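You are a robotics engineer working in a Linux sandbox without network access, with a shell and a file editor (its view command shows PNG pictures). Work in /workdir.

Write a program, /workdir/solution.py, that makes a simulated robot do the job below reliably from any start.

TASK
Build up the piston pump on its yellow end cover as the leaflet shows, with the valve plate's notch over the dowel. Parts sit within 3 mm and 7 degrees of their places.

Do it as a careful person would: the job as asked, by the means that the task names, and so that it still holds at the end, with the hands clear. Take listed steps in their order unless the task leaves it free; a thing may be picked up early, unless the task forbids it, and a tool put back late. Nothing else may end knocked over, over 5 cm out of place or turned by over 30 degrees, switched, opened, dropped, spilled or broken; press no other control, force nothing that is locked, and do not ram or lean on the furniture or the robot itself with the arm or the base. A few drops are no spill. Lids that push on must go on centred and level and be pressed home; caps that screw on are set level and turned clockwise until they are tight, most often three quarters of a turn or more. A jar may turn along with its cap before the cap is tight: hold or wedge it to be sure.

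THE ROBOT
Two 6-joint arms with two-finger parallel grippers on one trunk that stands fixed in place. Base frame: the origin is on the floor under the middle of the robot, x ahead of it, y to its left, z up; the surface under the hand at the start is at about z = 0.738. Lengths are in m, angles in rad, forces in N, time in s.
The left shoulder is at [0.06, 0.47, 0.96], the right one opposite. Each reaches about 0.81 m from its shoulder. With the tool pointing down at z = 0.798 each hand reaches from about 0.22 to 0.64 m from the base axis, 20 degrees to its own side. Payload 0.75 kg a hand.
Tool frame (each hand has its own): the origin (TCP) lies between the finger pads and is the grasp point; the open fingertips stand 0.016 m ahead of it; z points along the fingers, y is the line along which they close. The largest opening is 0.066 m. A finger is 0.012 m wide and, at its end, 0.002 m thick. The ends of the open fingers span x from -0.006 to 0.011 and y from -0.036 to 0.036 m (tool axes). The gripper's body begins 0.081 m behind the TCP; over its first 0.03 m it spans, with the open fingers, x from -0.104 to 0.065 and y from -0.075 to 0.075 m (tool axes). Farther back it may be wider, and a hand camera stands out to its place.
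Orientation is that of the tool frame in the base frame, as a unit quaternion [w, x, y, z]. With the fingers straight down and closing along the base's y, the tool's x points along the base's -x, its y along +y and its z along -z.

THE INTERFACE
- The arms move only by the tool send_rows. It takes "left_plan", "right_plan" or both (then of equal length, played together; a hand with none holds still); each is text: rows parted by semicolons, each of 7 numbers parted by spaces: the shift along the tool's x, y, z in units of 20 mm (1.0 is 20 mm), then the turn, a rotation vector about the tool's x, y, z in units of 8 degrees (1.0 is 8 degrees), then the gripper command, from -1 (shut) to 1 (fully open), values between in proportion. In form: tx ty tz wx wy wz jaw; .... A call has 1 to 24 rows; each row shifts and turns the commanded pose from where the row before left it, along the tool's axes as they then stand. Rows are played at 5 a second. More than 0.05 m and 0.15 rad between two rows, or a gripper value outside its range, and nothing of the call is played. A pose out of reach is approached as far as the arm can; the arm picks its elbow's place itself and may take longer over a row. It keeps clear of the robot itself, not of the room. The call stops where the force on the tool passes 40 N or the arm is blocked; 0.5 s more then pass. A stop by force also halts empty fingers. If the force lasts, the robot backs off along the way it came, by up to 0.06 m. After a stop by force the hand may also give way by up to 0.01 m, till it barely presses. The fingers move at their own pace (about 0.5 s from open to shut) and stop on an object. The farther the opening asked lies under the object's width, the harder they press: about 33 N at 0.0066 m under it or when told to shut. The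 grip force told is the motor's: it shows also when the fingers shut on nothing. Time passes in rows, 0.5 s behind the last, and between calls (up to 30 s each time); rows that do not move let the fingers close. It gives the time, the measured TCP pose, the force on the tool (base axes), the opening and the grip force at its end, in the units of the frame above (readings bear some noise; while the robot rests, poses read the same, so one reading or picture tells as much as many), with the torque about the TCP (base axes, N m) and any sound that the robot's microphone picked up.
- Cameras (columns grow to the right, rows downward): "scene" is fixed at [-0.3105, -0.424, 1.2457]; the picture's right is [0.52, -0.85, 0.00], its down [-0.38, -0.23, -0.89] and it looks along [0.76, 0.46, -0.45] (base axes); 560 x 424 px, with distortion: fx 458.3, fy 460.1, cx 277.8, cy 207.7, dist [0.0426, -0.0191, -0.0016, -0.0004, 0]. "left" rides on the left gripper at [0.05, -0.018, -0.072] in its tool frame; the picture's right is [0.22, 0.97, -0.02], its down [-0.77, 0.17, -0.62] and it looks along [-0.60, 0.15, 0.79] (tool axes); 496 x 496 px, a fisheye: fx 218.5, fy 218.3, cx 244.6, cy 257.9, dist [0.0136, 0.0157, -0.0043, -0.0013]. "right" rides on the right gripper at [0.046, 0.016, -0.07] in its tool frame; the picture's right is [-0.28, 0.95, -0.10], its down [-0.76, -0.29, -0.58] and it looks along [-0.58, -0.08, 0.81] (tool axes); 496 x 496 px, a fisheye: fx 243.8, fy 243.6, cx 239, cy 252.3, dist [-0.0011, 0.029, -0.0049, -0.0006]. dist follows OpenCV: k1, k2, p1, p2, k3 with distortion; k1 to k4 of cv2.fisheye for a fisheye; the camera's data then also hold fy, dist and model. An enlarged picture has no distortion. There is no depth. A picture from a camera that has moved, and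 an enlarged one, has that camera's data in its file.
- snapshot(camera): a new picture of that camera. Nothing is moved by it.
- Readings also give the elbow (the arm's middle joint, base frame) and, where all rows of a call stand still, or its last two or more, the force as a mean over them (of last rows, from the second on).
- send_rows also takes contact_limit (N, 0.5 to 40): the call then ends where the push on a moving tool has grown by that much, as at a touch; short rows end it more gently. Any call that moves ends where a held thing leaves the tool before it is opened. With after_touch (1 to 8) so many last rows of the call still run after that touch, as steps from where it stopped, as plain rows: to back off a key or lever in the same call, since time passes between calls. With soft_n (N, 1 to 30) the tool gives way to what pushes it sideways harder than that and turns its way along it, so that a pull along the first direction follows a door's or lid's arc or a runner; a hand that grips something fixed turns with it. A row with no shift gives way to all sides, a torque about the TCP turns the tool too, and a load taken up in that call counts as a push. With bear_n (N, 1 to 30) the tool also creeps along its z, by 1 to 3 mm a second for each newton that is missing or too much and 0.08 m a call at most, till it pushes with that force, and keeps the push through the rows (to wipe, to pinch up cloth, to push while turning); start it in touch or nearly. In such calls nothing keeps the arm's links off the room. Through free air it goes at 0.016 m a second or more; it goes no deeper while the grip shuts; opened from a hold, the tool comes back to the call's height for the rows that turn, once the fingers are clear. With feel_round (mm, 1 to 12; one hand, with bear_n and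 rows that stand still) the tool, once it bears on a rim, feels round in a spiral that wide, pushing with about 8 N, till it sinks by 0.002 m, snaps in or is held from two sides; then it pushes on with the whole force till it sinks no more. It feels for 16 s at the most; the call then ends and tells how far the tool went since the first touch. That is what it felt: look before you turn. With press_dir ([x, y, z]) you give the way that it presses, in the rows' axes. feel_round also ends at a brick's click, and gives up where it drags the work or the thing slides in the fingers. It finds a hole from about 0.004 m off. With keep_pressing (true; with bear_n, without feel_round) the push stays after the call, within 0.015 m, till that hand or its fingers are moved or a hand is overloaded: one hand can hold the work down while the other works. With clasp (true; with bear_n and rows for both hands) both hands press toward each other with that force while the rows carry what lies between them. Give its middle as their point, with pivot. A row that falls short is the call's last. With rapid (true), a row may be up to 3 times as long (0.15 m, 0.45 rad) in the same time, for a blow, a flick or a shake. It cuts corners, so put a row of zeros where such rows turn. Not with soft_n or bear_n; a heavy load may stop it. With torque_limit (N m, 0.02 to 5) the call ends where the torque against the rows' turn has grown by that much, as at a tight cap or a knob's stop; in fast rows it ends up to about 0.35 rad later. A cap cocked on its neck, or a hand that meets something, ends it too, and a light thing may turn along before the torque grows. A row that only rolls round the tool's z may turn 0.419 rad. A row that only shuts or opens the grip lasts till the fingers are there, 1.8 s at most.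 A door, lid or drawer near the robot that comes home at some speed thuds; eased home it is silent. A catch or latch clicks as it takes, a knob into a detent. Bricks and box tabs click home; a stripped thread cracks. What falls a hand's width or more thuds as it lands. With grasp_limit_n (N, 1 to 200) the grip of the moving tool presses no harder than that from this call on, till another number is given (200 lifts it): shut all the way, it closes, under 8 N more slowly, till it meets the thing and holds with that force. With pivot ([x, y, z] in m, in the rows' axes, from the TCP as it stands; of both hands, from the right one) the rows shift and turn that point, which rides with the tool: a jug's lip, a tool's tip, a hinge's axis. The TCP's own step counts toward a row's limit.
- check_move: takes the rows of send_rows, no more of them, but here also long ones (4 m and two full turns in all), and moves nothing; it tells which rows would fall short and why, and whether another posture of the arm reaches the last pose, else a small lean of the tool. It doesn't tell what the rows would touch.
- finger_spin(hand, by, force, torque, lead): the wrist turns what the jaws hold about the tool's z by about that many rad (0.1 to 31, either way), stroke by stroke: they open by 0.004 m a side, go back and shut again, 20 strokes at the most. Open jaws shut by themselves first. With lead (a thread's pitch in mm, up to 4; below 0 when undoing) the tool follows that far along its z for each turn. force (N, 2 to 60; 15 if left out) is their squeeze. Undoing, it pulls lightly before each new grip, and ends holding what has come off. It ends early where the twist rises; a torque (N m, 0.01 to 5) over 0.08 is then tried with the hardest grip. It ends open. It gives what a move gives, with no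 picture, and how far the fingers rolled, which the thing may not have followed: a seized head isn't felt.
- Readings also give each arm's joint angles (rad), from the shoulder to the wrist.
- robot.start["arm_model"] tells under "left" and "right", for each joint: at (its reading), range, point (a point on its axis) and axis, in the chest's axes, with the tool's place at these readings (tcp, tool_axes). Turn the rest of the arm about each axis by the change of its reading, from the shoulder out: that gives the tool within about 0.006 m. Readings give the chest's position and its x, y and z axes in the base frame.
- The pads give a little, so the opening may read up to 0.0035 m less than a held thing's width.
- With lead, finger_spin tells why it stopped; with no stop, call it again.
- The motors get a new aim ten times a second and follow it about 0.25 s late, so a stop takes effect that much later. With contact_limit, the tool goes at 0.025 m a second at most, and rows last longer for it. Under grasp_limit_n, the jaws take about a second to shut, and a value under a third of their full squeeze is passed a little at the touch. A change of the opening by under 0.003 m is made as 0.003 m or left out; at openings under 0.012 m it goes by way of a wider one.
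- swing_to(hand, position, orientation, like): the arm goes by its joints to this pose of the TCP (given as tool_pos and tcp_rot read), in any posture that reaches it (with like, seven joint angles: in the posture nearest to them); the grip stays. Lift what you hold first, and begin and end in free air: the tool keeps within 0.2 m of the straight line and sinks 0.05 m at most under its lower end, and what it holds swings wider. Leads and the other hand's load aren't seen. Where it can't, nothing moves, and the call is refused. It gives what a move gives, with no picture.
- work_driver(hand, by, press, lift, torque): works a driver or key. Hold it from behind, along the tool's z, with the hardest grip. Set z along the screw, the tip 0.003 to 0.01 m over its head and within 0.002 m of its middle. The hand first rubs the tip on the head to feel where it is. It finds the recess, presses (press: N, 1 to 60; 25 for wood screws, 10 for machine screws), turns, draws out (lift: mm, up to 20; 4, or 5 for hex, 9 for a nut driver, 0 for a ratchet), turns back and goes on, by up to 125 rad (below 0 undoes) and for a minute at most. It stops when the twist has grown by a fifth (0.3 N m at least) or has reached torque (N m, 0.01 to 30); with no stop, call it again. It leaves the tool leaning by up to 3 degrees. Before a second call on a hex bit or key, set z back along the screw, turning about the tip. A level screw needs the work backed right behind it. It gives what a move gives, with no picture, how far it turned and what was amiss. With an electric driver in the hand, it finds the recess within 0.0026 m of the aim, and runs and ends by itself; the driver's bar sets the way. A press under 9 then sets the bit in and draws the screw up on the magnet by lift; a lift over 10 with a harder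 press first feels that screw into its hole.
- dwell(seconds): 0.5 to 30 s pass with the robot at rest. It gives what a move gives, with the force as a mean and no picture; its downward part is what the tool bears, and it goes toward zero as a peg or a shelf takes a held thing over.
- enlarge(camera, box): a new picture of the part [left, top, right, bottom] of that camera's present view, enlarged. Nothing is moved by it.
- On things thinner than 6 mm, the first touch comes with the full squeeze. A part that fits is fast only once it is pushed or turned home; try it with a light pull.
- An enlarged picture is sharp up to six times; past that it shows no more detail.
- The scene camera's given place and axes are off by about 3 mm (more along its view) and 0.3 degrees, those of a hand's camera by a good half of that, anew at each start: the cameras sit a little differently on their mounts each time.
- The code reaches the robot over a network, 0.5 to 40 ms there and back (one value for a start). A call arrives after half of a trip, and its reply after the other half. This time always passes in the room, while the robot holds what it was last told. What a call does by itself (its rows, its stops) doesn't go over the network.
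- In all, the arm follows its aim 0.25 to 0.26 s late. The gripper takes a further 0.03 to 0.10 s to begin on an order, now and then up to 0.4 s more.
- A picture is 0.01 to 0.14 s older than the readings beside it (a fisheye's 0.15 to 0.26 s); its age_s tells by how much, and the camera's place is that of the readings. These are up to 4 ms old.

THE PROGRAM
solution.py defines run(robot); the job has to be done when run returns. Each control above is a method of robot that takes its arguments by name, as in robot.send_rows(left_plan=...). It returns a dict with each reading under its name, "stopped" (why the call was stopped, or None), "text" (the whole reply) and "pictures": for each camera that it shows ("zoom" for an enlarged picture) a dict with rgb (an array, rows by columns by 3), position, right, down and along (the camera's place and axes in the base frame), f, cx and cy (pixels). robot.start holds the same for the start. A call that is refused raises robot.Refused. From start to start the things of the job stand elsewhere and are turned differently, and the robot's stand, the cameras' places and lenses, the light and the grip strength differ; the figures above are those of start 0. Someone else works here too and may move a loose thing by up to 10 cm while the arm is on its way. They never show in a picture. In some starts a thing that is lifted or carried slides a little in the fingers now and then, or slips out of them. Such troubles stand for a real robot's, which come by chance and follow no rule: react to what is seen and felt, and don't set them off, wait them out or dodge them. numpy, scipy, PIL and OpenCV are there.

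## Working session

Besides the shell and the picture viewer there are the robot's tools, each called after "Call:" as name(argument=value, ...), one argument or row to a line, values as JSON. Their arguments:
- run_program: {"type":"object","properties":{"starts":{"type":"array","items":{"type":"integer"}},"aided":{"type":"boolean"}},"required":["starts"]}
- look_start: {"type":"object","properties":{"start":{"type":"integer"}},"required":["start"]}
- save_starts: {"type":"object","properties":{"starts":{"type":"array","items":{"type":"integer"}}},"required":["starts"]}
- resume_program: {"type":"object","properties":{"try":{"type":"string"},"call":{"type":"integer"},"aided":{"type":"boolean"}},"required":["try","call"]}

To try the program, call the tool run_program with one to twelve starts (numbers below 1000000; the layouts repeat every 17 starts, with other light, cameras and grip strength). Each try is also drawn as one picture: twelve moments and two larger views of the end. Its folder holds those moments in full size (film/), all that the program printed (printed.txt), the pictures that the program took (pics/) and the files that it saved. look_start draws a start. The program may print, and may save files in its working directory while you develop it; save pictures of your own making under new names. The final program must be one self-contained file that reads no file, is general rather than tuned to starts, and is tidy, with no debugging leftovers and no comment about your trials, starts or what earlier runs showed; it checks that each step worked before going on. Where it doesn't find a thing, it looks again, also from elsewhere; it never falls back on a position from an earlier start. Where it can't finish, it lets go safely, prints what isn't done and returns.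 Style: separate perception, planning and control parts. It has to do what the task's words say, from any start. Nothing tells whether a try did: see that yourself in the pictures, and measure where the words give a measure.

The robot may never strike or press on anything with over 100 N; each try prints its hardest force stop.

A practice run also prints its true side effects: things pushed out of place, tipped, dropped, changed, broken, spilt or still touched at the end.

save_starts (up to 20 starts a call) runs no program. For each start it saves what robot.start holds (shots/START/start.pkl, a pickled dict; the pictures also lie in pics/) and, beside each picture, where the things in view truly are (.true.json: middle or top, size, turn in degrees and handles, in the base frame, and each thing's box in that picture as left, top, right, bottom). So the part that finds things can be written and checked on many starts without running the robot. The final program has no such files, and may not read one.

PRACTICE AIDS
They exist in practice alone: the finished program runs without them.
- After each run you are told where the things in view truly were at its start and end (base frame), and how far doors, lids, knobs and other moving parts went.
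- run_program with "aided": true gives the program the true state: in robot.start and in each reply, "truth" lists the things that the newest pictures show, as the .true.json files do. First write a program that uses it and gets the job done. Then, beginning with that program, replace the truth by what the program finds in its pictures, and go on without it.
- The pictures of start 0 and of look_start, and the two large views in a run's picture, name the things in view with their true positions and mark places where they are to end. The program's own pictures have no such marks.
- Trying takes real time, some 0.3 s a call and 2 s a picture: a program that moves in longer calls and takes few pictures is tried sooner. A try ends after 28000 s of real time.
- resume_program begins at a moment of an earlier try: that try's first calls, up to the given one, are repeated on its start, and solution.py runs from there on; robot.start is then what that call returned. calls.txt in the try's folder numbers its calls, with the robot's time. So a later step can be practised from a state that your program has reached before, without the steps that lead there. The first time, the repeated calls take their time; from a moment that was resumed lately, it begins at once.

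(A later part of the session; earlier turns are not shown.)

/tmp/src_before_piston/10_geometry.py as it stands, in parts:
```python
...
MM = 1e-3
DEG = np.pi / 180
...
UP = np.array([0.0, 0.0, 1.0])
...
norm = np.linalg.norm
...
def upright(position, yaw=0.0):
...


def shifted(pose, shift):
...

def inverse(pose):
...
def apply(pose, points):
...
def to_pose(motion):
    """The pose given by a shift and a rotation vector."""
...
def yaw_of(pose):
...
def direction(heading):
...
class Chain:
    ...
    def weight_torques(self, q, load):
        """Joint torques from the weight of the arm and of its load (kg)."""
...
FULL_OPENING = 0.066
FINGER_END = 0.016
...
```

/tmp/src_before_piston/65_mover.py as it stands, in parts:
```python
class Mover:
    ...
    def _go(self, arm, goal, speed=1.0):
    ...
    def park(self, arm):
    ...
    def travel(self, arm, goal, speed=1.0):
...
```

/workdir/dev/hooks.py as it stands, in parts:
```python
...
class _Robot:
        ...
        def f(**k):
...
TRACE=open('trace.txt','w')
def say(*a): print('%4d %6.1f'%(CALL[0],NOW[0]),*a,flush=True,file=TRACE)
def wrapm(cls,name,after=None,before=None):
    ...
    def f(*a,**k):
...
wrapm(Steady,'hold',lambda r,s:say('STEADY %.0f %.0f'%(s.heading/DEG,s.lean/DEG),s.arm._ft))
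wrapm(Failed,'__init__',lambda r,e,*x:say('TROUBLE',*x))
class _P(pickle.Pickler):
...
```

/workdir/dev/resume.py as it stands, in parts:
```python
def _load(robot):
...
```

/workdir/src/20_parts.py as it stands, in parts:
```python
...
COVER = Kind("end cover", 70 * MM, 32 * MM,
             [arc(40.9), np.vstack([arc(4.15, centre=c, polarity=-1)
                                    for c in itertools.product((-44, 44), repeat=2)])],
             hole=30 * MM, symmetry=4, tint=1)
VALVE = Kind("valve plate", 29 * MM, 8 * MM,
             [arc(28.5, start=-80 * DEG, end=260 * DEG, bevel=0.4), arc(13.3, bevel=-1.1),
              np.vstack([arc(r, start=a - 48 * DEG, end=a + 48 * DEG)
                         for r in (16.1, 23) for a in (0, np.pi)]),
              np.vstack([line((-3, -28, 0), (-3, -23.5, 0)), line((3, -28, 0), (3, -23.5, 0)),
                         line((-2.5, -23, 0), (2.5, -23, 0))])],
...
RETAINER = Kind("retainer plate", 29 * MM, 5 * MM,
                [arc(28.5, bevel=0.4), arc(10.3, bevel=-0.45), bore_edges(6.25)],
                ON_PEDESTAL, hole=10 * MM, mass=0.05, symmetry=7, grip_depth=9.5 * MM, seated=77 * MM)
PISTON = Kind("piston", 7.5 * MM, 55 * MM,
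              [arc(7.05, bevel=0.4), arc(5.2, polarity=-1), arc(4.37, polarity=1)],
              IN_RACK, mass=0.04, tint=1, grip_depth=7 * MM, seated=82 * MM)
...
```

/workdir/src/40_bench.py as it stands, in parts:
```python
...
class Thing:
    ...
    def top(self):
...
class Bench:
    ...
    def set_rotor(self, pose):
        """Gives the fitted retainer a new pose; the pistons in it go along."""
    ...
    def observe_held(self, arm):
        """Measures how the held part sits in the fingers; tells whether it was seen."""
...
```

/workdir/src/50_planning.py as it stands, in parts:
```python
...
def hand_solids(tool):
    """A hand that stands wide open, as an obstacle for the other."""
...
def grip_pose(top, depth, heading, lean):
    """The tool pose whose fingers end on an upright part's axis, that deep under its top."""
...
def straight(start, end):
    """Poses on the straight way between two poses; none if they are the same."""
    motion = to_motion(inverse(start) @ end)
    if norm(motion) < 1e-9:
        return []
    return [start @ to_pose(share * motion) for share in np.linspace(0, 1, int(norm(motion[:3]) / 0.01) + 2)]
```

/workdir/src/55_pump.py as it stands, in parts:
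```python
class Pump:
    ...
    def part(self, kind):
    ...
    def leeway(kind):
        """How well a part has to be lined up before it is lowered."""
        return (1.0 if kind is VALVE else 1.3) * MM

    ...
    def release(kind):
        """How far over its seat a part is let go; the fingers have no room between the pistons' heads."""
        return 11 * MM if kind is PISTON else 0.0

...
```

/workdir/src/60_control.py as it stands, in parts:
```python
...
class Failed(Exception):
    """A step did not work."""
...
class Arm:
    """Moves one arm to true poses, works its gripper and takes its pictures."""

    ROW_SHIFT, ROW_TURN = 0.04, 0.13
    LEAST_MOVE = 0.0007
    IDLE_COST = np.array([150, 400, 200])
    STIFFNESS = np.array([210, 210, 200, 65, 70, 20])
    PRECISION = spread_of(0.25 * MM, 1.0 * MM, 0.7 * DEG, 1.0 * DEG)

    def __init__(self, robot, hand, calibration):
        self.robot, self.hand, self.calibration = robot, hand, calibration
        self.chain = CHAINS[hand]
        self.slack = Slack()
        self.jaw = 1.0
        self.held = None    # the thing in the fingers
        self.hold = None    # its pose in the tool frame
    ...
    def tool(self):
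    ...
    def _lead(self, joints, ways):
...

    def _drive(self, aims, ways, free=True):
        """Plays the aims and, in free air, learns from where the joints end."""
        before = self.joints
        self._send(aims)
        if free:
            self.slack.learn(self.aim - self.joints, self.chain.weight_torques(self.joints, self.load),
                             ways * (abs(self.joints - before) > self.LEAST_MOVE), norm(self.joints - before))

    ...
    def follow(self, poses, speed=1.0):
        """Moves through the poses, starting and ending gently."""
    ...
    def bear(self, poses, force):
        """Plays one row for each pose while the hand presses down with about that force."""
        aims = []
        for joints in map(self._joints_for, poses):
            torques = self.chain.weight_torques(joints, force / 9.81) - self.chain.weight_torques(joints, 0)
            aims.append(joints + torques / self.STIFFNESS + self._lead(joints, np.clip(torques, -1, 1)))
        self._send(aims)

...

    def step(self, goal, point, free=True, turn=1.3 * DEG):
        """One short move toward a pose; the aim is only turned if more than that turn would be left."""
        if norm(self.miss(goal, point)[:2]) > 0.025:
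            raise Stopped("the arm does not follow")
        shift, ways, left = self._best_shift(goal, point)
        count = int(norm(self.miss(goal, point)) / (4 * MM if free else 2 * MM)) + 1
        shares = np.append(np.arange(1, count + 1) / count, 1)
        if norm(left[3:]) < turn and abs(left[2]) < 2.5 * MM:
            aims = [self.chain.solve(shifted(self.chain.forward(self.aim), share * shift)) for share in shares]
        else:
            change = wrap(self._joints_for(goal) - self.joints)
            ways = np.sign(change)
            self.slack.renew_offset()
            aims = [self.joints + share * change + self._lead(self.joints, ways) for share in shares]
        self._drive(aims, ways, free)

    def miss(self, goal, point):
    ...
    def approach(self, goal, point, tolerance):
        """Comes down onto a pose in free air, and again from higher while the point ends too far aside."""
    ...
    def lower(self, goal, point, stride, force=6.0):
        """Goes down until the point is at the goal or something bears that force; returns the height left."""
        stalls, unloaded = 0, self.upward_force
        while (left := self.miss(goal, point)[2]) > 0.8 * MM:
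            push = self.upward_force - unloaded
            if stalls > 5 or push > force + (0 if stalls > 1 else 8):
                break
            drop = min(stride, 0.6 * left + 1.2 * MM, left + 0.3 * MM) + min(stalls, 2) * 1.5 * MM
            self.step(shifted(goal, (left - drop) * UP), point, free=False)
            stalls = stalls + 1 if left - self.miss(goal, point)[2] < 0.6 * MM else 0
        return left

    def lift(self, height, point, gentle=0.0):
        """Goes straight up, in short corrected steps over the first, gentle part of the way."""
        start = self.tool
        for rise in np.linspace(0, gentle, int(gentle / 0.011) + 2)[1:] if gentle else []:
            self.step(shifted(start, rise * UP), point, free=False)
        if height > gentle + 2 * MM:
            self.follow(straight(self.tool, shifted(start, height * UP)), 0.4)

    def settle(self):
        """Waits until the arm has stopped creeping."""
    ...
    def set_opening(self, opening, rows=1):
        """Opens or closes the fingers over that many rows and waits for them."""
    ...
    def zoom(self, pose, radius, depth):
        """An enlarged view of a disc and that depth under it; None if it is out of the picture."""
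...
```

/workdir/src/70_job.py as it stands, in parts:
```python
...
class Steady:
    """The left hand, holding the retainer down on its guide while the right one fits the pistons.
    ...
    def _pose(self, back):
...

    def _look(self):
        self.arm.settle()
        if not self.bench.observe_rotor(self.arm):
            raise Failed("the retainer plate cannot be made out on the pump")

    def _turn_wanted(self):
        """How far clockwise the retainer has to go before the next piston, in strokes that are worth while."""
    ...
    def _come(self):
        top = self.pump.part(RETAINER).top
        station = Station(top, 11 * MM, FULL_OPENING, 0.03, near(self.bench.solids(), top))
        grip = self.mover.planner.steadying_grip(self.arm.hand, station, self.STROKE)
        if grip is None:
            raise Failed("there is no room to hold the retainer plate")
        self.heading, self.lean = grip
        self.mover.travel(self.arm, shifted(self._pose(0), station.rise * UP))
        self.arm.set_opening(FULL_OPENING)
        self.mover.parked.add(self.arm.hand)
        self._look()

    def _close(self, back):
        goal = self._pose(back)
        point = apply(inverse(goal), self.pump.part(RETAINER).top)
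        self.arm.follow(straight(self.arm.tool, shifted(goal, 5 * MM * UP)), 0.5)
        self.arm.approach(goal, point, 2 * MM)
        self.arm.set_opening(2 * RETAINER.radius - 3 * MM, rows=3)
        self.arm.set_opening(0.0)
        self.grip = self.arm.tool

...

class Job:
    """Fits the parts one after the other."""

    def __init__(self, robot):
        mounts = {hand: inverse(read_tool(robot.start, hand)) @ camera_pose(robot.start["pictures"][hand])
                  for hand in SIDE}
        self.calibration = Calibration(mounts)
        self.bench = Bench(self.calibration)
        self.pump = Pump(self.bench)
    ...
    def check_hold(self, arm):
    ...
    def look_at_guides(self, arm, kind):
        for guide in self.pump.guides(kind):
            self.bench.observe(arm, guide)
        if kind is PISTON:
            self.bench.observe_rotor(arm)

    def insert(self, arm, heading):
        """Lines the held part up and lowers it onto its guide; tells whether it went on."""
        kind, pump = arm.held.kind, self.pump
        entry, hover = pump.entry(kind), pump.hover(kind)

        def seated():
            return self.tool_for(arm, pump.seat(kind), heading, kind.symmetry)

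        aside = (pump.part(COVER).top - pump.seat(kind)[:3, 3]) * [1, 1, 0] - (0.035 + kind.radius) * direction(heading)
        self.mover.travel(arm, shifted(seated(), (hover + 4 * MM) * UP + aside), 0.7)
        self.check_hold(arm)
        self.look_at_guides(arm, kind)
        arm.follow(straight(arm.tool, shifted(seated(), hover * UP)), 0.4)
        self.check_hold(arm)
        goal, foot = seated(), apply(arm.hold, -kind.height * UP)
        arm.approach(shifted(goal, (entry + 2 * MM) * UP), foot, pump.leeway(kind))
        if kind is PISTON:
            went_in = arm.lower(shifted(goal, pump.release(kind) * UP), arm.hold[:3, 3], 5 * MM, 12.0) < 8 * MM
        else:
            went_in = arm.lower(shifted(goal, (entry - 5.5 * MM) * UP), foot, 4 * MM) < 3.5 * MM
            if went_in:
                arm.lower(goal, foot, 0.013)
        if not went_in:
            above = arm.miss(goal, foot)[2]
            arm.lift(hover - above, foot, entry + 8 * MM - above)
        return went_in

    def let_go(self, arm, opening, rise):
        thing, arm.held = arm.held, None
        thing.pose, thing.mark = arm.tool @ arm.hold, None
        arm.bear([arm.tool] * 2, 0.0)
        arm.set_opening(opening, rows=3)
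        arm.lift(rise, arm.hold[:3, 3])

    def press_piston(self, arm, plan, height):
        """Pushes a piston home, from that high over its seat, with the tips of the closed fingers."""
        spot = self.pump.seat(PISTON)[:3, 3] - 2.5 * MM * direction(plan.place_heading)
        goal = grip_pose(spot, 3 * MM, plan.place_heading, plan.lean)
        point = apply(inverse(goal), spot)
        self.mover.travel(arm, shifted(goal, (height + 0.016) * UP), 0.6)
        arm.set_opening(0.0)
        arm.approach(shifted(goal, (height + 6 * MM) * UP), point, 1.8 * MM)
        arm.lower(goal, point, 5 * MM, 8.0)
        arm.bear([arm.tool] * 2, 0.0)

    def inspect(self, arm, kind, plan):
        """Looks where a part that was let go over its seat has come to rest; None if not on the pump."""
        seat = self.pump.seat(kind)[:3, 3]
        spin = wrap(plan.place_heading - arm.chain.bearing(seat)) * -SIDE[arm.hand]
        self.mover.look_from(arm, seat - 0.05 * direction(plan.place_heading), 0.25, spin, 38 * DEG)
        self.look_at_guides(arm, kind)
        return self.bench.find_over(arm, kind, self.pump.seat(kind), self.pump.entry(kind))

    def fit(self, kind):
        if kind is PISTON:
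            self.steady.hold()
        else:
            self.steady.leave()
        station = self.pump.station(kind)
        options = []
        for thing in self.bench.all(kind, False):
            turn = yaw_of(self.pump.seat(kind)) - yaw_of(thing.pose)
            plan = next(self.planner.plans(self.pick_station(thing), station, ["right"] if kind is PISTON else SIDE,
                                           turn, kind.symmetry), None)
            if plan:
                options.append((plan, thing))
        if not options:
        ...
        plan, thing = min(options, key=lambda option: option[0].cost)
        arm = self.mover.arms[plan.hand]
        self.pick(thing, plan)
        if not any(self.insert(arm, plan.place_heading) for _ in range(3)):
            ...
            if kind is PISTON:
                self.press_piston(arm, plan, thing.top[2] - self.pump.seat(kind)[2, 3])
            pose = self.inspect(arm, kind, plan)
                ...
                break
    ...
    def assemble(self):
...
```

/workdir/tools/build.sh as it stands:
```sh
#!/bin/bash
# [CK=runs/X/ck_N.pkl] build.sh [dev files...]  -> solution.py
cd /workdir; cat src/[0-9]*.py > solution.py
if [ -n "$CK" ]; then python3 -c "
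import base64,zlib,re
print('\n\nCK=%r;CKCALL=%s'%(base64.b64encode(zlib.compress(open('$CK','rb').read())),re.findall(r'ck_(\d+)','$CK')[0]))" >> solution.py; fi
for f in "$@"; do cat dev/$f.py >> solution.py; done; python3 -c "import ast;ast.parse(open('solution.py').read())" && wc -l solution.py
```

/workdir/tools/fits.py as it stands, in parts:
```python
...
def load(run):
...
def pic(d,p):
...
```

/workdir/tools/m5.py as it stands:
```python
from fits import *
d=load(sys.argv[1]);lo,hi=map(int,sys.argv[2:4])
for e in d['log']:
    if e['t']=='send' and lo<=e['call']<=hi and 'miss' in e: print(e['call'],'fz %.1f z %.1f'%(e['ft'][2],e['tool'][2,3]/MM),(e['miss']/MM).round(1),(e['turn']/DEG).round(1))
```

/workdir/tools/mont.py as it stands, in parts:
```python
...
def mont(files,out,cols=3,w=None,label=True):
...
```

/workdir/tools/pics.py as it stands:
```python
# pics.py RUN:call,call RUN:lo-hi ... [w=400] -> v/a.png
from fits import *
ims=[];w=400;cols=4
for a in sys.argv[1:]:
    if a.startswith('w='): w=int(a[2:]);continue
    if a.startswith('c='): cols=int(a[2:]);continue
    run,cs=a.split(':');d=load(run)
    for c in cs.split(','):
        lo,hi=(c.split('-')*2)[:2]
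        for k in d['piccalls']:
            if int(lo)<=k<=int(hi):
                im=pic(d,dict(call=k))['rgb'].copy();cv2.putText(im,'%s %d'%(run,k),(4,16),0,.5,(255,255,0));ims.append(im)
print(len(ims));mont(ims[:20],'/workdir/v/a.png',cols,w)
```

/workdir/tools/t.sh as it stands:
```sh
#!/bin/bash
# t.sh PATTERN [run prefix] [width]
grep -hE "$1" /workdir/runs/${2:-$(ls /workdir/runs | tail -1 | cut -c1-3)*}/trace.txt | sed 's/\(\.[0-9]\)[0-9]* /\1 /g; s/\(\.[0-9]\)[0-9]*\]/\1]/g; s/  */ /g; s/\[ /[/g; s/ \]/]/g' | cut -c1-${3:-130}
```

Call:
resume_program(
  try="018_start10",
  call=492,
)

```text
start 10: the program ran to its end; ended at 763 s after 175 calls; force stops 0; side effects: us pump retainer is still touched; us piston1 is still touched; picture: runs/036_start10/film.png
truly, at the start (base frame, m): valve plate middle [0.421, 0.117, 0.762], turned -126.0 degrees; cylinder barrel middle [0.51, 0.175, 0.771], turned -136.0 degrees; barrel spring middle [0.26, 0.115, 0.746], turned 5.0 degrees; ball guide middle [0.485, 0.323, 0.757], turned -91.0 degrees; retainer plate middle [0.394, 0.201, 0.76], turned 88.0 degrees; drive shaft middle [0.483, -0.364, 0.809], turned 89.0 degrees; thrust plate middle [0.368, 0.285, 0.763], turned 46.0 degrees; pump piston middle [0.322, -0.054, 0.767], turned -8.0 degrees; pump piston middle [0.334, -0.238, 0.767], turned -27.0 degrees; pump piston middle [0.333, -0.352, 0.767], turned 163.0 degrees; pump piston middle [0.478, -0.458, 0.767], turned 119.0 degrees; pump piston middle [0.523, -0.142, 0.767], turned -19.0 degrees; pump piston middle [0.427, -0.188, 0.767], turned -143.0 degrees; pump piston middle [0.615, -0.281, 0.767], turned -168.0 degrees; parts board middle [0.441, 0.215, 0.75],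 turned -73.0 degrees; pump end cover middle [0.466, -0.056, 0.759], turned -72.0 degrees
truly, at the end (base frame, m): valve plate middle [0.466, -0.056, 0.776], turned -73.0 degrees; cylinder barrel middle [0.466, -0.057, 0.802], turned -135.0 degrees; barrel spring middle [0.467, -0.057, 0.83], turned 44.0 degrees; ball guide middle [0.466, -0.057, 0.844], turned -104.0 degrees; retainer plate middle [0.466, -0.058, 0.846], turned 122.0 degrees; drive shaft middle [0.466, -0.057, 0.815], turned 122.0 degrees; thrust plate middle [0.368, 0.285, 0.763], turned 46.0 degrees; pump piston middle [0.464, -0.075, 0.921], turned -23.0 degrees; pump piston middle [0.334, -0.238, 0.767], turned -27.0 degrees; pump piston middle [0.333, -0.352, 0.767], turned 163.0 degrees; pump piston middle [0.478, -0.458, 0.767], turned 119.0 degrees; pump piston middle [0.523, -0.142, 0.767], turned -19.0 degrees; pump piston middle [0.427, -0.188, 0.767], turned -143.0 degrees; pump piston middle [0.615, -0.281, 0.767], turned -168.0 degrees; pump end cover middle [0.466, -0.056, 0.759], turned -72.0 degrees; leaflet middle [0.748, -0.076, 0.873], turned -84.0 degrees
Failed('the piston does not go in')
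le()
    ~~~~~~~~~~~~^^
  File "solution.py", line 1993, in assemble
    self.fit(kind)
    ~~~~~~~~^^^^^^
  File "solution.py", line 2045, in f
    r=old(*a,**k)
  File "solution.py", line 1963, in fit
    raise Failed(f"the {kind.name} does not go in")
<run_path>.Failed: the piston does not go in
```

```bash
cd /workdir; tools/t.sh 'ROTOR|SITS|LOWER|STEADY|PICK|TROUBLE|Error|REPLY' '' 80 | head -70
```

```text
 496 540.2 ROTOR left True [0.5 -1.2 77.] 18.3
 504 548.0 ROTOR left True [-0.2 -0.4 77.] 172.8
 505 549.0 STEADY -97 68 [3.4 0.2 11. -0.1 -0.0 -0.1]
 505 549.0 PICK piston [325.2 -54.6 794.9] right lean 27 head 92 -> 79 cost 0.0 
 519 570.4 LOWER -0.1 f 1.8 -> 3.2
 532 585.1 ROTOR right True [-0.3 -2.5 77.1] 172.3
 573 639.4 LOWER 10.8 f 0.5 -> 4.9
 586 655.2 ROTOR right True [-0.0 -2.3 77.1] 172.4
 622 703.2 LOWER 9.9 f 0.2 -> 6.1
 633 716.4 ROTOR right True [0.1 -1.9 77.0] 172.6
 661 752.3 LOWER 9.4 f 3.8 -> 9.0
 666 762.7 TROUBLE the piston does not go in
```

```bash
cd /workdir && python3 tools/m5.py 036_start10 548 575; python3 tools/pics.py 036_start10:504,532,584,586 w=400 c=4
```

```text
548 fz 1.7 z 903.7 [1.6 1.1 4.7] [-0.4  0.6  0.4]
549 fz 3.6 z 901.3 [1.2 0.8 4.2] [-0.6  0.9  0.3]
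550 fz 2.8 z 901.3 [1.2 1.  4.9] [-0.5  0.5 -0.1]
551 fz 5.2 z 896.0 [0.7 1.4 1.3] [-1.   1.  -0.2]
552 fz 4.6 z 895.0 [0.5 1.4 4.1] [-0.9  1.2 -0.5]
553 fz 4.1 z 895.0 [0.5 1.4 5. ] [-0.9  1.2 -0.5]
554 fz 3.5 z 894.4 [0.2 1.2 5.9] [-0.8  1.1 -0.5]
555 fz 1.2 z 894.2 [0.3 1.2 4.7] [-0.5  0.8 -0.7]
556 fz 3.5 z 893.5 [1.1 1.2 5.8] [-0.3  0.6  0.2]
557 fz 1.4 z 893.5 [1.1 1.3 5. ] [-0.3  0.5  0.2]
558 fz 4.6 z 888.1 [1.  0.7 1.3] [-0.7  0.9  0.5]
559 fz 4.3 z 887.7 [0.9 0.8 4.5] [-0.8  1.   0.4]
560 fz 5.9 z 887.5 [0.9 0.8 6.3] [-0.8  1.   0.4]
561 fz 5.6 z 884.4 [0.7 1.1 4.9] [-0.7  0.9  0.3]
562 fz 5.1 z 884.4 [0.7 1.1 5. ] [-0.7  0.9  0.3]
563 fz 3.6 z 883.6 [0.8 0.8 5.7] [-0.7  0.9  0.4]
564 fz 2.6 z 883.3 [0.8 0.8 4.8] [-0.7  0.9  0.4]
565 fz 3.5 z 882.5 [0.7 0.9 5.7] [-0.6  0.8  0.4]
566 fz 2.4 z 882.5 [0.8 1.  5. ] [-0.6  0.6  0.3]
567 fz 9.2 z 881.0 [1.  1.3 5.1] [-1.   1.3  0.6]
568 fz 6.3 z 880.9 [1.1 1.4 4.9] [-1.   1.3  0.6]
569 fz 4.3 z 880.9 [1.  1.3 6.5] [-1.   1.3  0.6]
570 fz 5.3 z 880.9 [1.1 1.3 8. ] [-0.9  1.2  0.4]
571 fz 4.4 z 880.9 [1.1 1.4 8. ] [-0.9  1.1  0.3]
572 fz 5.6 z 880.8 [1.4 1.6 7.9] [-0.7  0.9  0.2]
573 fz 4.9 z 880.9 [1.4 1.6 8. ] [-0.7  0.9  0.2]
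574 fz -6.5 z 882.5 [-1.6 -2.  -7.5] [ 0.3 -0.5  0. ]
575 fz -7.3 z 891.2 [-2.5 -2.9 -7.9] [ 0.3 -0.7 -0. ]
4
```

```bash
cd /workdir && python3 - <<'EOF'
from tools.sub import sub
sub('60_control.py','''        aims = []
        for joints in map(self._joints_for, poses):
            torques = self.chain.weight_torques(joints, force / 9.81) - self.chain.weight_torques(joints, 0)
            aims.append(joints + torques / self.STIFFNESS + self._lead(joints, np.clip(torques, -1, 1)))
''','''        aims = []
        for joints in map(self._joints_for, poses):
            torques = self._push_torques(joints, force)
            aims.append(joints + torques / self.STIFFNESS + self._lead(joints, np.clip(torques, -1, 1)))
''')
sub('60_control.py','''    def _drive(self''','''    def _push_torques(self, joints, force):
        return self.chain.weight_torques(joints, force / 9.81) - self.chain.weight_torques(joints, 0)

    def _drive(self''')
sub('60_control.py','''    def step(self, goal, point, free=True, turn=1.3 * DEG):
        """One short move toward a pose; the aim is only turned if more than that turn would be left."""
''','''    def step(self, goal, point, free=True, push=0.0):
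        """One short move toward a pose, keeping up a downward push; the aim is turned only if need be."""
''')
sub('60_control.py','norm(left[3:]) < turn and','norm(left[3:]) < 1.3 * DEG and')
sub('60_control.py','''            aims = [self.joints + share * change + self._lead(self.joints, ways) for share in shares]
''','''            lead = self._lead(self.joints, ways) + self._push_torques(self.joints, push) / self.STIFFNESS
            aims = [self.joints + share * change + lead for share in shares]
''')
sub('60_control.py','''(left - drop) * UP), point, free=False)''','''(left - drop) * UP), point, False, max(push - 1, 0))''')
EOF
CK=runs/018_start10/ck_492.pkl tools/build.sh hooks resume x1
```

```text
2111 solution.py
```

Call:
resume_program(
  try="018_start10",
  call=492,
)

```text
start 10: the program ran to its end; ended at 771 s after 180 calls; force stops 0; side effects: us pump retainer is still touched; us piston1 is still touched; picture: runs/037_start10/film.png
truly, at the start (base frame, m): valve plate middle [0.421, 0.117, 0.762], turned -126.0 degrees; cylinder barrel middle [0.51, 0.175, 0.771], turned -136.0 degrees; barrel spring middle [0.26, 0.115, 0.746], turned 5.0 degrees; ball guide middle [0.485, 0.323, 0.757], turned -91.0 degrees; retainer plate middle [0.394, 0.201, 0.76], turned 88.0 degrees; drive shaft middle [0.483, -0.364, 0.809], turned 89.0 degrees; thrust plate middle [0.368, 0.285, 0.763], turned 46.0 degrees; pump piston middle [0.322, -0.054, 0.767], turned -8.0 degrees; pump piston middle [0.334, -0.238, 0.767], turned -27.0 degrees; pump piston middle [0.333, -0.352, 0.767], turned 163.0 degrees; pump piston middle [0.478, -0.458, 0.767], turned 119.0 degrees; pump piston middle [0.523, -0.142, 0.767], turned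 -19.0 degrees; pump piston middle [0.427, -0.188, 0.767], turned -143.0 degrees; pump piston middle [0.615, -0.281, 0.767], turned -168.0 degrees; parts board middle [0.441, 0.215, 0.75], turned -73.0 degrees; pump end cover middle [0.466, -0.056, 0.759], turned -72.0 degrees
truly, at the end (base frame, m): valve plate middle [0.466, -0.056, 0.776], turned -73.0 degrees; cylinder barrel middle [0.467, -0.057, 0.802], turned -135.0 degrees; barrel spring middle [0.467, -0.057, 0.83], turned 44.0 degrees; ball guide middle [0.467, -0.057, 0.844], turned -107.0 degrees; retainer plate middle [0.467, -0.057, 0.846], turned 122.0 degrees; drive shaft middle [0.466, -0.057, 0.815], turned 121.0 degrees; thrust plate middle [0.368, 0.285, 0.763], turned 46.0 degrees; pump piston middle [0.466, -0.074, 0.922], turned -22.0 degrees; pump piston middle [0.334, -0.238, 0.767], turned -27.0 degrees; pump piston middle [0.333, -0.352, 0.767], turned 163.0 degrees; pump piston middle [0.478, -0.458, 0.767], turned 119.0 degrees; pump piston middle [0.523, -0.142, 0.767], turned -19.0 degrees; pump piston middle [0.427, -0.188, 0.767], turned -143.0 degrees; pump piston middle [0.615, -0.281, 0.767], turned -168.0 degrees; pump end cover middle [0.466, -0.056, 0.759], turned -72.0 degrees; leaflet middle [0.748, -0.076, 0.873], turned -84.0 degrees
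Failed('the piston does not go in')
le()
    ~~~~~~~~~~~~^^
  File "solution.py", line 1997, in assemble
    self.fit(kind)
    ~~~~~~~~^^^^^^
  File "solution.py", line 2049, in f
    r=old(*a,**k)
  File "solution.py", line 1967, in fit
    raise Failed(f"the {kind.name} does not go in")
<run_path>.Failed: the piston does not go in
```

```bash
cd /workdir; tools/t.sh 'ROTOR|SITS|LOWER|STEADY|PICK|TROUBLE|Error|REPLY' '' 80 | head -70
```

```text
 496 540.2 ROTOR left True [0.5 -1.2 77.] 18.3
 510 553.9 ROTOR left True [0.0 -0.5 77.] 172.8
 511 555.0 STEADY -97 68 [-4. 4.1 14.4 -0.0 -0.1 0.]
 511 555.0 PICK piston [325.2 -54.6 794.9] right lean 27 head 92 -> 79 cost 0.0 
 527 578.6 LOWER -1.6 f 2.5 -> 1.6
 539 593.1 ROTOR right True [-0.0 -2.1 77.1] 172.6
 573 637.1 LOWER 10.7 f 0.2 -> 8.3
 585 652.0 ROTOR right True [0.5 -1.5 77.0] 172.5
 617 694.9 LOWER 9.8 f -0.6 -> 7.3
 628 708.8 ROTOR right True [0.9 -1.5 77.1] 172.5
 666 759.9 LOWER 10.0 f 0.1 -> 6.5
 671 770.6 TROUBLE the piston does not go in
```

```bash
cd /workdir && python3 tools/m5.py 037_start10 550 573; python3 tools/m5.py 037_start10 610 617; tail -1 runs/037*/trace.txt
```

```text
550 fz 0.2 z 912.6 [-1.2 -0.3 -0.4] [ 0.3 -0.2 -0. ]
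551 fz 0.9 z 908.6 [0.9 1.3 1. ] [ 0.3 -0.2 -0.1]
552 fz 3.5 z 904.5 [1.2 1.5 1. ] [0.1 0.5 0. ]
553 fz 4.1 z 900.9 [0.6 1.3 1.4] [-0.1  0.8 -0.1]
554 fz 4.3 z 899.3 [0.7 1.2 3.4] [-0.3  0.9 -0.2]
555 fz 5.2 z 896.9 [0.7 1.4 2.6] [-0.2  0.8 -0.2]
556 fz 5.9 z 895.6 [0.9 1.4 3.7] [-0.3  0.9 -0.2]
557 fz 5.1 z 894.9 [1.1 1.3 4.3] [-0.3  0.9 -0.2]
558 fz 4.3 z 894.5 [1.  1.3 4.6] [-0.3  0.9 -0.2]
559 fz 4.7 z 892.5 [1.  1.3 4.5] [-0.2  0.8 -0.3]
560 fz 6.4 z 890.8 [0.8 1.4 3.3] [-0.2  0.7 -0.3]
561 fz 5.8 z 890.2 [1.  1.6 4.4] [-0.2  0.8 -0.3]
562 fz 5.3 z 886.9 [0.9 1.5 3.2] [-0.2  0.8 -0.3]
563 fz 5.7 z 885.4 [1.1 1.3 3.5] [-0.3  0.8 -0.1]
564 fz 6.4 z 885.3 [1.1 1.5 4.9] [-0.3  0.9 -0.1]
565 fz 5.6 z 883.1 [1.2 1.5 4.3] [-0.3  0.9 -0.1]
566 fz 6.2 z 883.1 [1.2 1.5 5. ] [-0.3  0.9 -0.1]
567 fz 7.6 z 882.3 [1.3 1.7 5.7] [-0.3  0.9 -0.2]
568 fz 5.7 z 882.2 [1.3 1.7 5. ] [-0.3  0.9 -0.2]
569 fz 7.9 z 882.2 [1.4 1.8 6.4] [-0.3  1.  -0.2]
570 fz 8.3 z 881.8 [1.6 2.2 7.6] [-0.3  1.1 -0.1]
571 fz 9.1 z 881.8 [1.5 2.1 8. ] [-0.3  1.1 -0. ]
572 fz 9.0 z 881.6 [1.6 2.2 7.8] [-0.4  1.1 -0. ]
573 fz 8.3 z 881.6 [1.7 2.3 8. ] [-0.3  1.1 -0.1]
610 fz 4.8 z 885.6 [-0.3  1.1  5. ] [-0.5  0.8 -0.4]
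611 fz 3.9 z 882.6 [0.  0.9 3.5] [-0.4  0.6 -0.3]
612 fz 4.0 z 882.1 [0.  0.9 4.5] [-0.4  0.6 -0.3]
613 fz 4.9 z 881.5 [0.3 1.2 5.9] [-0.4  0.7 -0.2]
614 fz 6.8 z 881.0 [0.6 1.5 7.6] [-0.3  0.6 -0.2]
615 fz 8.5 z 881.0 [0.7 1.6 7.9] [-0.3  0.6 -0.2]
616 fz 7.4 z 880.9 [1.1 1.8 7.9] [-0.2  0.6 -0.2]
617 fz 7.3 z 880.9 [1.2 2.2 8. ] [ 0.   0.5 -0.2]
 672  771.3 END real 1270 cpu 6
```

```bash
cd /workdir && cat > tools/m2.py <<'EOF'
from fits import *
ims=[]
def add(run,c,box,g=.6):
    d=load(run);im=pic(d,dict(call=c))['rgb'][box[1]:box[3],box[0]:box[2]].copy();im=cv2.resize(im,(520,520),interpolation=cv2.INTER_CUBIC);ims.append((255*(im/255.)**g).astype(np.uint8))
add('018_start10',544,(80,250,326,496))
add('034_start10',543,(230,130,330,230))
d=load('018_start10');C=[e['pic']['call'] for e in d['log'] if e['t']=='fit' and e['kind'].startswith('cyl') and 285<e['pic']['call']<330];print(C)
add('018_start10',C[2],(100,100,400,400),.8)
mont(ims,'/workdir/v/a.png',3,520)
EOF
python3 tools/m2.py; head -3 runs/037*/calls.txt; sed -n '555,558p' runs/037*/calls.txt | cut -c1-200
```

```text
[291, 294, 312, 317]
1 5.4 s send_rows
2 6.1 s send_rows
3 11.4 s send_rows
555 610.6 s send_rows
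556 612.0 s send_rows
557 613.3 s send_rows
558 614.6 s send_rows
```

View /workdir/v/a.png

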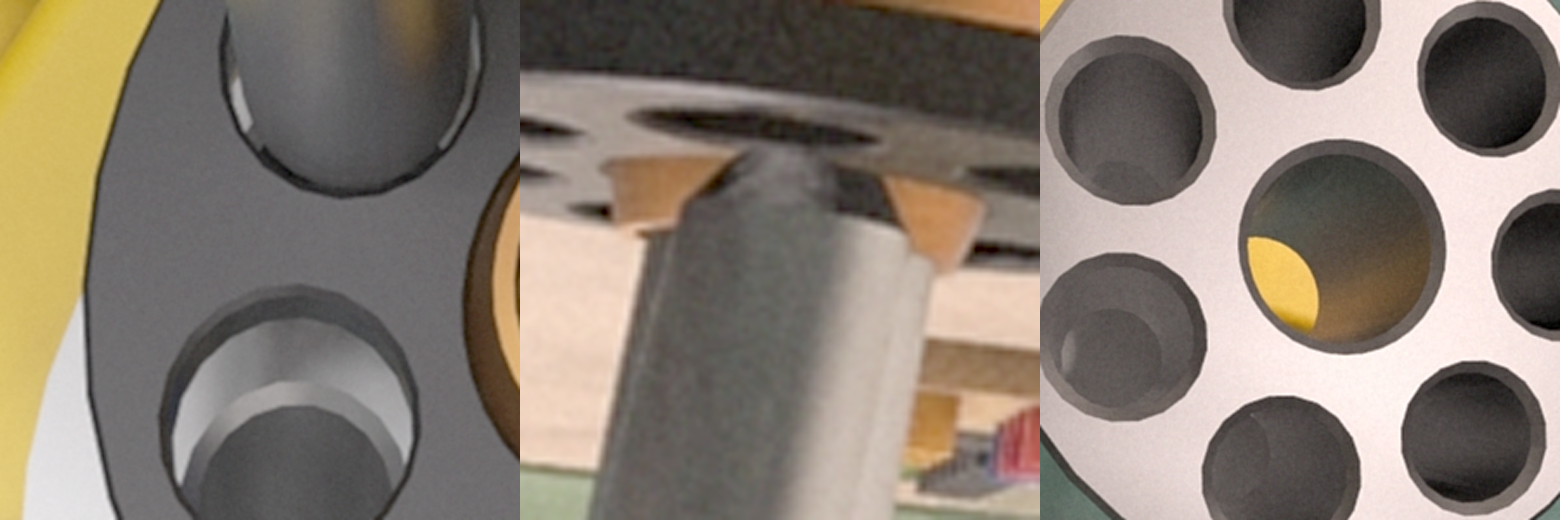

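```bash
cd /workdir && python3 - <<'EOF'
h=open('dev/hooks.py').read()
h=h.replace("print('%4d %6.1f'%(CALL[0],NOW[0]),","print('%4d %4.0f/%.0f'%(CALL[0],NOW[0],time.time()-T0),")
open('dev/hooks.py','w').write(h)
EOF
cat > dev/x1.py <<'EOF'
def _run(robot):
    job=_load(robot);job.steady=Steady(job.pump,job.mover);job.bench.standing_hand=[];b=job.bench
    r=job.pump.part(RETAINER);r.pose=upright([*r.top[:2],job.pump.part(COVER).top[2]+.077],yaw_of(r.pose))
    R,L=job.mover.arms['right'],job.mover.arms['left'];old=R.lower
    globals()['_P']=type('P',(),dict(__init__=lambda *a:None,dump=lambda *a:None))
    def lower(goal,point,stride,force=6.):
        if force!=12: return old(goal,point,stride,force)
        seat=shifted(goal,-11*MM*UP);f=[0.]
        def ramp(seat,hmin,n):
            for i in range(n):
                h=R.miss(seat,point)[2]
                if h<hmin+MM or f[0]>32: break
                g=shifted(seat,max(h-4*MM,hmin)*UP);R.bear([g],f[0]+.01);m=R.miss(g,point)
                say(' X f %.1f h %.1f'%(f[0],R.miss(seat,point)[2]/MM),m/MM,R._ft[:3],L._ft[2] )
                f[0]=max(0,f[0]+m[2]*550)
        ramp(seat,38*MM,10)
        c=upright(apply(seat,point));base=shifted(seat,R.miss(seat,point)[2]*UP)
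        for a in (9,18,27,36):
            R.bear([c@upright((0,0,0),(a-k)*DEG)@inverse(c)@base for k in (4,0)],0)
            R.set_opening(.02);ok=b.observe_held(R);say(' X twist',a,ok)
            if not ok: L.zoom(shifted(r.pose,.03*UP),.03,.06);raise SystemExit
            R.set_opening(0)
        R.bear([c@upright((0,0,0),a*DEG)@inverse(c)@base for a in (30,24,18,12,6,0)],0);f[0]=2.
        ramp(seat,4*MM,32);b.observe_held(R);L.zoom(shifted(r.pose,.03*UP),.03,.06)
        R.bear([R.tool]*2,0);R.set_opening(.023);R.lift(.03,point);L.zoom(shifted(r.pose,.03*UP),.03,.06)
        raise SystemExit
    R.lower=lower
    job.assemble()
EOF
CK=runs/018_start10/ck_492.pkl tools/build.sh hooks resume x1
```

```text
2134 solution.py
```

Call:
resume_program(
  try="018_start10",
  call=492,
)

```text
start 10: the program ran to its end; ended at 633 s after 93 calls; force stops 0; side effects: us pump retainer is still touched; picture: runs/038_start10/film.png
truly, at the start (base frame, m): valve plate middle [0.421, 0.117, 0.762], turned -126.0 degrees; cylinder barrel middle [0.51, 0.175, 0.771], turned -136.0 degrees; barrel spring middle [0.26, 0.115, 0.746], turned 5.0 degrees; ball guide middle [0.485, 0.323, 0.757], turned -91.0 degrees; retainer plate middle [0.394, 0.201, 0.76], turned 88.0 degrees; drive shaft middle [0.483, -0.364, 0.809], turned 89.0 degrees; thrust plate middle [0.368, 0.285, 0.763], turned 46.0 degrees; pump piston middle [0.322, -0.054, 0.767], turned -8.0 degrees; pump piston middle [0.334, -0.238, 0.767], turned -27.0 degrees; pump piston middle [0.333, -0.352, 0.767], turned 163.0 degrees; pump piston middle [0.478, -0.458, 0.767], turned 119.0 degrees; pump piston middle [0.523, -0.142, 0.767], turned -19.0 degrees; pump piston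 middle [0.427, -0.188, 0.767], turned -143.0 degrees; pump piston middle [0.615, -0.281, 0.767], turned -168.0 degrees; parts board middle [0.441, 0.215, 0.75], turned -73.0 degrees; pump end cover middle [0.466, -0.056, 0.759], turned -72.0 degrees
truly, at the end (base frame, m): valve plate middle [0.466, -0.056, 0.776], turned -73.0 degrees; cylinder barrel middle [0.466, -0.057, 0.802], turned -135.0 degrees; barrel spring middle [0.466, -0.057, 0.83], turned 44.0 degrees; ball guide middle [0.467, -0.058, 0.844], turned -106.0 degrees; retainer plate middle [0.467, -0.058, 0.846], turned 123.0 degrees; drive shaft middle [0.466, -0.057, 0.815], turned 120.0 degrees; thrust plate middle [0.368, 0.285, 0.763], turned 46.0 degrees; pump piston middle [0.465, -0.077, 0.833], turned -15.0 degrees; pump piston middle [0.334, -0.238, 0.767], turned -27.0 degrees; pump piston middle [0.333, -0.352, 0.767], turned 163.0 degrees; pump piston middle [0.478, -0.458, 0.767], turned 119.0 degrees; pump piston middle [0.523, -0.142, 0.767], turned -19.0 degrees; pump piston middle [0.427, -0.188, 0.767], turned -143.0 degrees; pump piston middle [0.615, -0.281, 0.767], turned -168.0 degrees; pump end cover middle [0.466, -0.056, 0.759], turned -72.0 degrees; piston block middle [0.448, -0.305, 0.755], turned -83.0 degrees
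.py", line 1912, in insert
    went_in = arm.lower(shifted(goal, pump.release(kind) * UP), arm.hold[:3, 3], 5 * MM, 12.0) < 8 * MM
              ~~~~~~~~~^^^^^^^^^^^^^^^^^^^^^^^^^^^^^^^^^^^^^^^^^^^^^^^^^^^^^^^^^^^^^^^^^^^^^^^
  File "solution.py", line 2132, in lower
    raise SystemExit
SystemExit
```

```bash
cd /workdir; tools/t.sh ' X |HELD|ROTOR|STEADY|PICK|TROUBLE|Error|REPLY' '' 90 | head -70
```

```text
 495 540/3 ROTOR left True [0.7 -1.1 77.] 18.3
 504 548/24 ROTOR left True [2.3 -0.3 77.] 174.2
 505 549/29 STEADY -97 68 [0.6 2.3 12.1 -0.1 -0.0 -0.1]
 505 549/32 PICK piston [325.2 -54.6 794.9] right lean 33 head 102 -> 89 cost 0.0 real 32 
 532 587/232 HELD piston True [-0. 0. -0.] [0.3 0.0 -1.0] tilt 0.1 M 0.01
 534 587/235 ROTOR right True [1.8 -2.0 77.1] 173.6
 537 589/247 HELD piston True [-0.0 -0. -0.] [0.0 -0.0 -0.0] tilt 0.2 M 0.02
 545 598/292 X f 0.0 h 53.6 [2.4 0.4 4.6] [1.3 2. 1.5] 12.1
 546 599/298 X f 2.6 h 45.9 [0.0 -0.6 -3.7] [1.6 1.8 3.7] 12.1
 547 599/303 X f 0.5 h 44.7 [0.5 0.6 2.7] [1.7 0.1 3.6] 12.1
 548 600/308 X f 2.0 h 42.3 [0.0 1.7 1.6] [0.3 -0.1 5.] 12.1
 549 601/312 X f 3.0 h 37.7 [0.1 1.1 -0.6] [1.4 1.6 5.8] 12.1
 552 604/330 HELD piston True [-0. -0.0 -0.] [0.1 0.5 0.0] tilt 0.2 M 0.04
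 552 604/330 X twist 9 True
 556 608/352 HELD piston True [-0.0 -0. -0.0] [0.0 0.5 0.1] tilt 0.3 M 0.09
 556 608/352 X twist 18 True
 560 612/375 HELD piston True [-0.0 -0.0 -0.0] [-0.1 -0.3 0.3] tilt 0.4 M 0.09
 560 612/375 X twist 27 True
 564 616/400 HELD piston True [-0.0 -0.0 -0.0] [-0.1 0.3 0.1] tilt 0.6 M 0.09
 564 616/400 X twist 36 True
 567 619/427 X f 2.0 h 31.8 [0.0 1.5 0.6] [-0.8 0.1 4.4] 12.1
 568 620/432 X f 2.4 h 29.3 [-0.0 1.5 1.4] [0.9 0.9 5.2] 12.1
 569 621/436 X f 3.2 h 25.0 [-0.2 1.2 -0.3] [1.8 2. 5.5] 12.1
 570 622/440 X f 3.0 h 23.8 [-0.1 1.6 2.8] [-0.3 -0.3 7.8] 12.1
 571 622/445 X f 4.6 h 23.5 [0. 1.7 3.7] [0.9 0. 10.9] 12.1
 572 623/450 X f 6.6 h 21.8 [0.3 1.0 2.3] [-2.3 -1.3 12.6] 12.1
 573 624/453 X f 7.9 h 21.3 [0.7 0.9 3.5] [0.1 -0.9 15.4] 12.1
 574 625/457 X f 9.8 h 20.9 [1.1 0.9 3.6] [1. -0.5 16.2] 12.1
 575 625/462 X f 11.8 h 11.9 [-0.2 -0.7 -5.0] [0.5 0.4 12.5] 12.1
 576 626/466 X f 9.0 h 9.5 [0.0 0.1 1.6] [1.1 -2. 14.] 12.1
 577 627/470 X f 9.9 h 7.1 [0.1 0.5 1.6] [2.3 0.9 16.2] 12.1
 578 628/474 X f 10.8 h 5.8 [-0.0 0.6 1.8] [-1.6 -1. 16.6] 12.1
 579 628/478 X f 11.8 h 4.7 [-0.1 0.7 0.7] [1.8 1.3 17.3] 12.1
 580 628/478 HELD piston True [0.0 0.0 0.] [0.6 -0.9 -1.4] tilt 0.2 M 0.09
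```

```bash
cd /workdir && python3 - <<'EOF'
from tools.sub import sub
sub('60_control.py','''    def lift(self''','''    def press(self, goal, point, limit):
        """Pushes straight down, harder while the point lags, till it is at the goal or the force at the limit.

        Returns the height left and the force reached.
        """
        force = 0.0
        while (left := self.miss(goal, point)[2]) > 0 and force < limit:
            aim = shifted(goal, max(left - 5 * MM, -2.5 * MM) * UP)
            self.bear([aim], force)
            force = max(force + self.PRESS_GAIN * self.miss(aim, point)[2], 0)
        self.ease()
        return left, force

    def ease(self):
        """Takes the push off what the hand touches."""
        self.bear([self.tool] * 2, 0.0)

    def lift(self''')
sub('60_control.py','''    PRECISION =''','''    PRESS_GAIN = 550
    PRECISION =''')
sub('55_pump.py','return 11 * MM if','return 12 * MM if')
s=open('src/70_job.py').read()
a=s.index('    def _close(self');b=s.index('class Job:')
s=s[:a]+'''    def _go(self, back):
        goal = self._pose(back)
        point = apply(inverse(goal), self.pump.part(RETAINER).top)
        self.arm.follow(straight(self.arm.tool, goal, turn=0.1), 0.8)
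        for _ in range(3):
            if norm(self.arm.miss(goal, point)) > 2.5 * MM:
                self.arm.step(goal, point)

    def _close(self):
        self.arm.set_opening(2 * RETAINER.radius - 8 * MM, rows=4)
        self.grip = self.arm.tool

    def _turn(self, angle):
        self._go(max(angle, 0))
        self._close()
        retainer = self.pump.part(RETAINER).pose
        turned = [retainer @ upright((0, 0, 0), -share * angle) for share in (0, 0.15, 0.4, 0.65, 0.88, 1)]
        poses = [pose @ inverse(retainer) @ self.grip for pose in turned]
        self.arm.bear(poses, 2.0)
        self.grip = poses[-1]
        self.bench.set_rotor(turned[-1])
        self.relax()
        self._look()

    def stand_by(self):
        """Turns the next bore into its working place, and waits with open fingers round the retainer."""
        if self.heading is None:
            self._come()
        for _ in range(6):
            if not (angle := self._turn_wanted()):
                self.bench.standing_hand = hand_solids(self.arm.tool)
                return
            self._turn(angle)
        raise Failed("the retainer plate does not turn")

    def hold(self):
        if self.grip is None:
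            self._close()
            self.arm.bear([self.grip] * 2, self.FORCE)

    def relax(self):
        if self.grip is not None:
            grip, self.grip = self.grip, None
            self.arm.bear([grip], 0.0)
            self.arm.set_opening(FULL_OPENING)

    def leave(self):
        """Lets go and lifts the hand clear of the pump."""
        if self.heading is not None:
            self.heading, self.bench.standing_hand = None, []
            self.mover.parked.discard(self.arm.hand)
            self.relax()
            self.arm.lift(0.04, FINGER_END * UP)


'''+s[b:]
open('src/70_job.py','w').write(s)
sub('70_job.py','''        self.mover.parked.add(self.arm.hand)
        self._look()
''','''        self.mover.parked.add(self.arm.hand)
        self.arm.settle()
        self._look()
        self._go(0)
''')
sub('70_job.py','''    def _look(self):
        self.arm.settle()
''','''    def _look(self):
''')
sub('70_job.py','straight(self.arm.tool, goal, turn=0.1)','straight(self.arm.tool, goal)')
sub('50_planning.py','''    return [start @ to_pose(share * motion) for share in np.linspace(0, 1, int(norm(motion[:3]) / 0.01) + 2)]''','''    count = int(max(norm(motion[:3]) / 0.01, norm(motion[3:]) / 0.08)) + 2
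    return [start @ to_pose(share * motion) for share in np.linspace(0, 1, count)]''')
sub('70_job.py','''        self.check_hold(arm)
        self.look_at_guides(arm, kind)
        arm.follow(straight(arm.tool, shifted(seated(), hover * UP)), 0.4)
        self.check_hold(arm)
''','''        self.check_hold(arm)
        self.look_at_guides(arm, kind)
        arm.follow(straight(arm.tool, shifted(seated(), hover * UP)), 0.4)
        self.check_hold(arm)
''')
sub('70_job.py','''            went_in = arm.lower(shifted(goal, pump.release(kind) * UP), arm.hold[:3, 3], 5 * MM, 12.0) < 8 * MM
''','''            self.steady.hold()
            left, self.sliding_force = arm.press(shifted(goal, pump.release(kind) * UP), arm.hold[:3, 3], 16.0)
            went_in = left < 18 * MM
''')
sub('70_job.py','''                arm.lower(goal, foot, 0.013)
''','''                arm.lower(goal, foot, 0.013)
''')
sub('70_job.py','''        arm.bear([arm.tool] * 2, 0.0)
        arm.set_opening(opening, rows=3)''','''        arm.set_opening(opening, rows=3)''')
s=open('src/70_job.py').read()
a=s.index('    def press_piston(self');b=s.index('    def inspect(self')
s=s[:a]+'''    def press_piston(self, arm, plan, piston):
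        """Pushes a piston home with the tips of the closed fingers."""
        height = piston.top[2] - self.pump.seat(PISTON)[2, 3]
        spot = piston.top - height * UP - 2 * MM * direction(plan.place_heading)
        goal = grip_pose(spot, 1.5 * MM, plan.place_heading, plan.lean)
        point = apply(inverse(goal), spot)
        self.mover.travel(arm, shifted(goal, (height + 0.014) * UP), 0.6)
        arm.set_opening(0.0)
        self.steady.hold()
        arm.approach(shifted(goal, (height + 5 * MM) * UP), point, 2 * MM)
        self.sliding_force = min(self.sliding_force + 6, 24)
        arm.press(goal, point, self.sliding_force)
        self.steady.relax()

'''+s[b:]
open('src/70_job.py','w').write(s)
sub('70_job.py','self.press_piston(arm, plan, thing.top[2] - self.pump.seat(kind)[2, 3])','self.press_piston(arm, plan, thing)')
sub('70_job.py','''        if kind is PISTON:
            self.steady.hold()
        else:''','''        if kind is PISTON:
            self.steady.stand_by()
        else:''')
sub('55_pump.py','(1.0 if kind is VALVE else 1.3) * MM','{VALVE: 1.0, PISTON: 1.6}.get(kind, 1.3) * MM')
h=open('dev/hooks.py').read()
h=h.replace("wrapm(Failed,","wrapm(Arm,'press',lambda r,a,g,p,l:say('  PRESS left %.1f force %.1f/%.1f'%(r[0]/MM,r[1],l),a.miss(g,p)/MM))\nwrapm(Arm,'bear',lambda r,a,P,f:say('    bear',a.hand[0],'%.1f'%f,a.tool[2,3]/MM,(a.tool-P[-1])[:3,3]/MM,a.upward_force))\nwrapm(Failed,")
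open('dev/hooks.py','w').write(h)
EOF
cat > dev/x1.py <<'EOF'
def _run(robot):
    job=_load(robot);job.steady=Steady(job.pump,job.mover);job.bench.standing_hand=[]
    r=job.pump.part(RETAINER);r.pose=upright([*r.top[:2],job.pump.part(COVER).top[2]+.077],yaw_of(r.pose))
    job.assemble()
    for arm in job.mover.arms.values(): job.mover.park(arm)
def _lim(j,k):
    if time.time()-T0>2400: raise SystemExit
wrapm(Job,'fit',before=_lim)
EOF
CK=runs/018_start10/ck_492.pkl tools/build.sh hooks resume x1
```

```text
2150 solution.py
```

Call:
resume_program(
  try="018_start10",
  call=492,
)

```text
start 10: the program ran to its end; ended at 1328 s after 777 calls; force stops 0; side effects: none; picture: runs/039_start10/film.png
truly, at the start (base frame, m): valve plate middle [0.421, 0.117, 0.762], turned -126.0 degrees; cylinder barrel middle [0.51, 0.175, 0.771], turned -136.0 degrees; barrel spring middle [0.26, 0.115, 0.746], turned 5.0 degrees; ball guide middle [0.485, 0.323, 0.757], turned -91.0 degrees; retainer plate middle [0.394, 0.201, 0.76], turned 88.0 degrees; drive shaft middle [0.483, -0.364, 0.809], turned 89.0 degrees; thrust plate middle [0.368, 0.285, 0.763], turned 46.0 degrees; pump piston middle [0.322, -0.054, 0.767], turned -8.0 degrees; pump piston middle [0.334, -0.238, 0.767], turned -27.0 degrees; pump piston middle [0.333, -0.352, 0.767], turned 163.0 degrees; pump piston middle [0.478, -0.458, 0.767], turned 119.0 degrees; pump piston middle [0.523, -0.142, 0.767], turned -19.0 degrees; pump piston middle [0.427, -0.188, 0.767], turned -143.0 degrees; pump piston middle [0.615, -0.281, 0.767], turned -168.0 degrees; parts board middle [0.441, 0.215, 0.75], turned -73.0 degrees; pump end cover middle [0.466, -0.056, 0.759],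 turned -72.0 degrees
truly, at the end (base frame, m): valve plate middle [0.466, -0.056, 0.776], turned -75.0 degrees; cylinder barrel middle [0.465, -0.056, 0.802], turned -83.0 degrees; ball guide middle [0.466, -0.057, 0.844], turned -49.0 degrees; retainer plate middle [0.466, -0.056, 0.846], turned 172.0 degrees; drive shaft middle [0.465, -0.056, 0.815], turned 55.0 degrees; thrust plate middle [0.466, -0.057, 0.859], turned 5.0 degrees; pump piston middle [0.48, -0.07, 0.826], turned 26.0 degrees; pump piston middle [0.463, -0.076, 0.826], turned -15.0 degrees; pump piston middle [0.485, -0.054, 0.827], turned -92.0 degrees; pump piston middle [0.449, -0.067, 0.826], turned 101.0 degrees; pump piston middle [0.447, -0.05, 0.827], turned -112.0 degrees; pump piston middle [0.476, -0.04, 0.827], turned -4.0 degrees; pump piston middle [0.459, -0.038, 0.827], turned 71.0 degrees; piston block middle [0.448, -0.305, 0.755], turned -83.0 degrees; parts board middle [0.44, 0.215, 0.75], turned -73.0 degrees; pump end cover middle [0.466, -0.056, 0.759], turned -72.0 degrees
```

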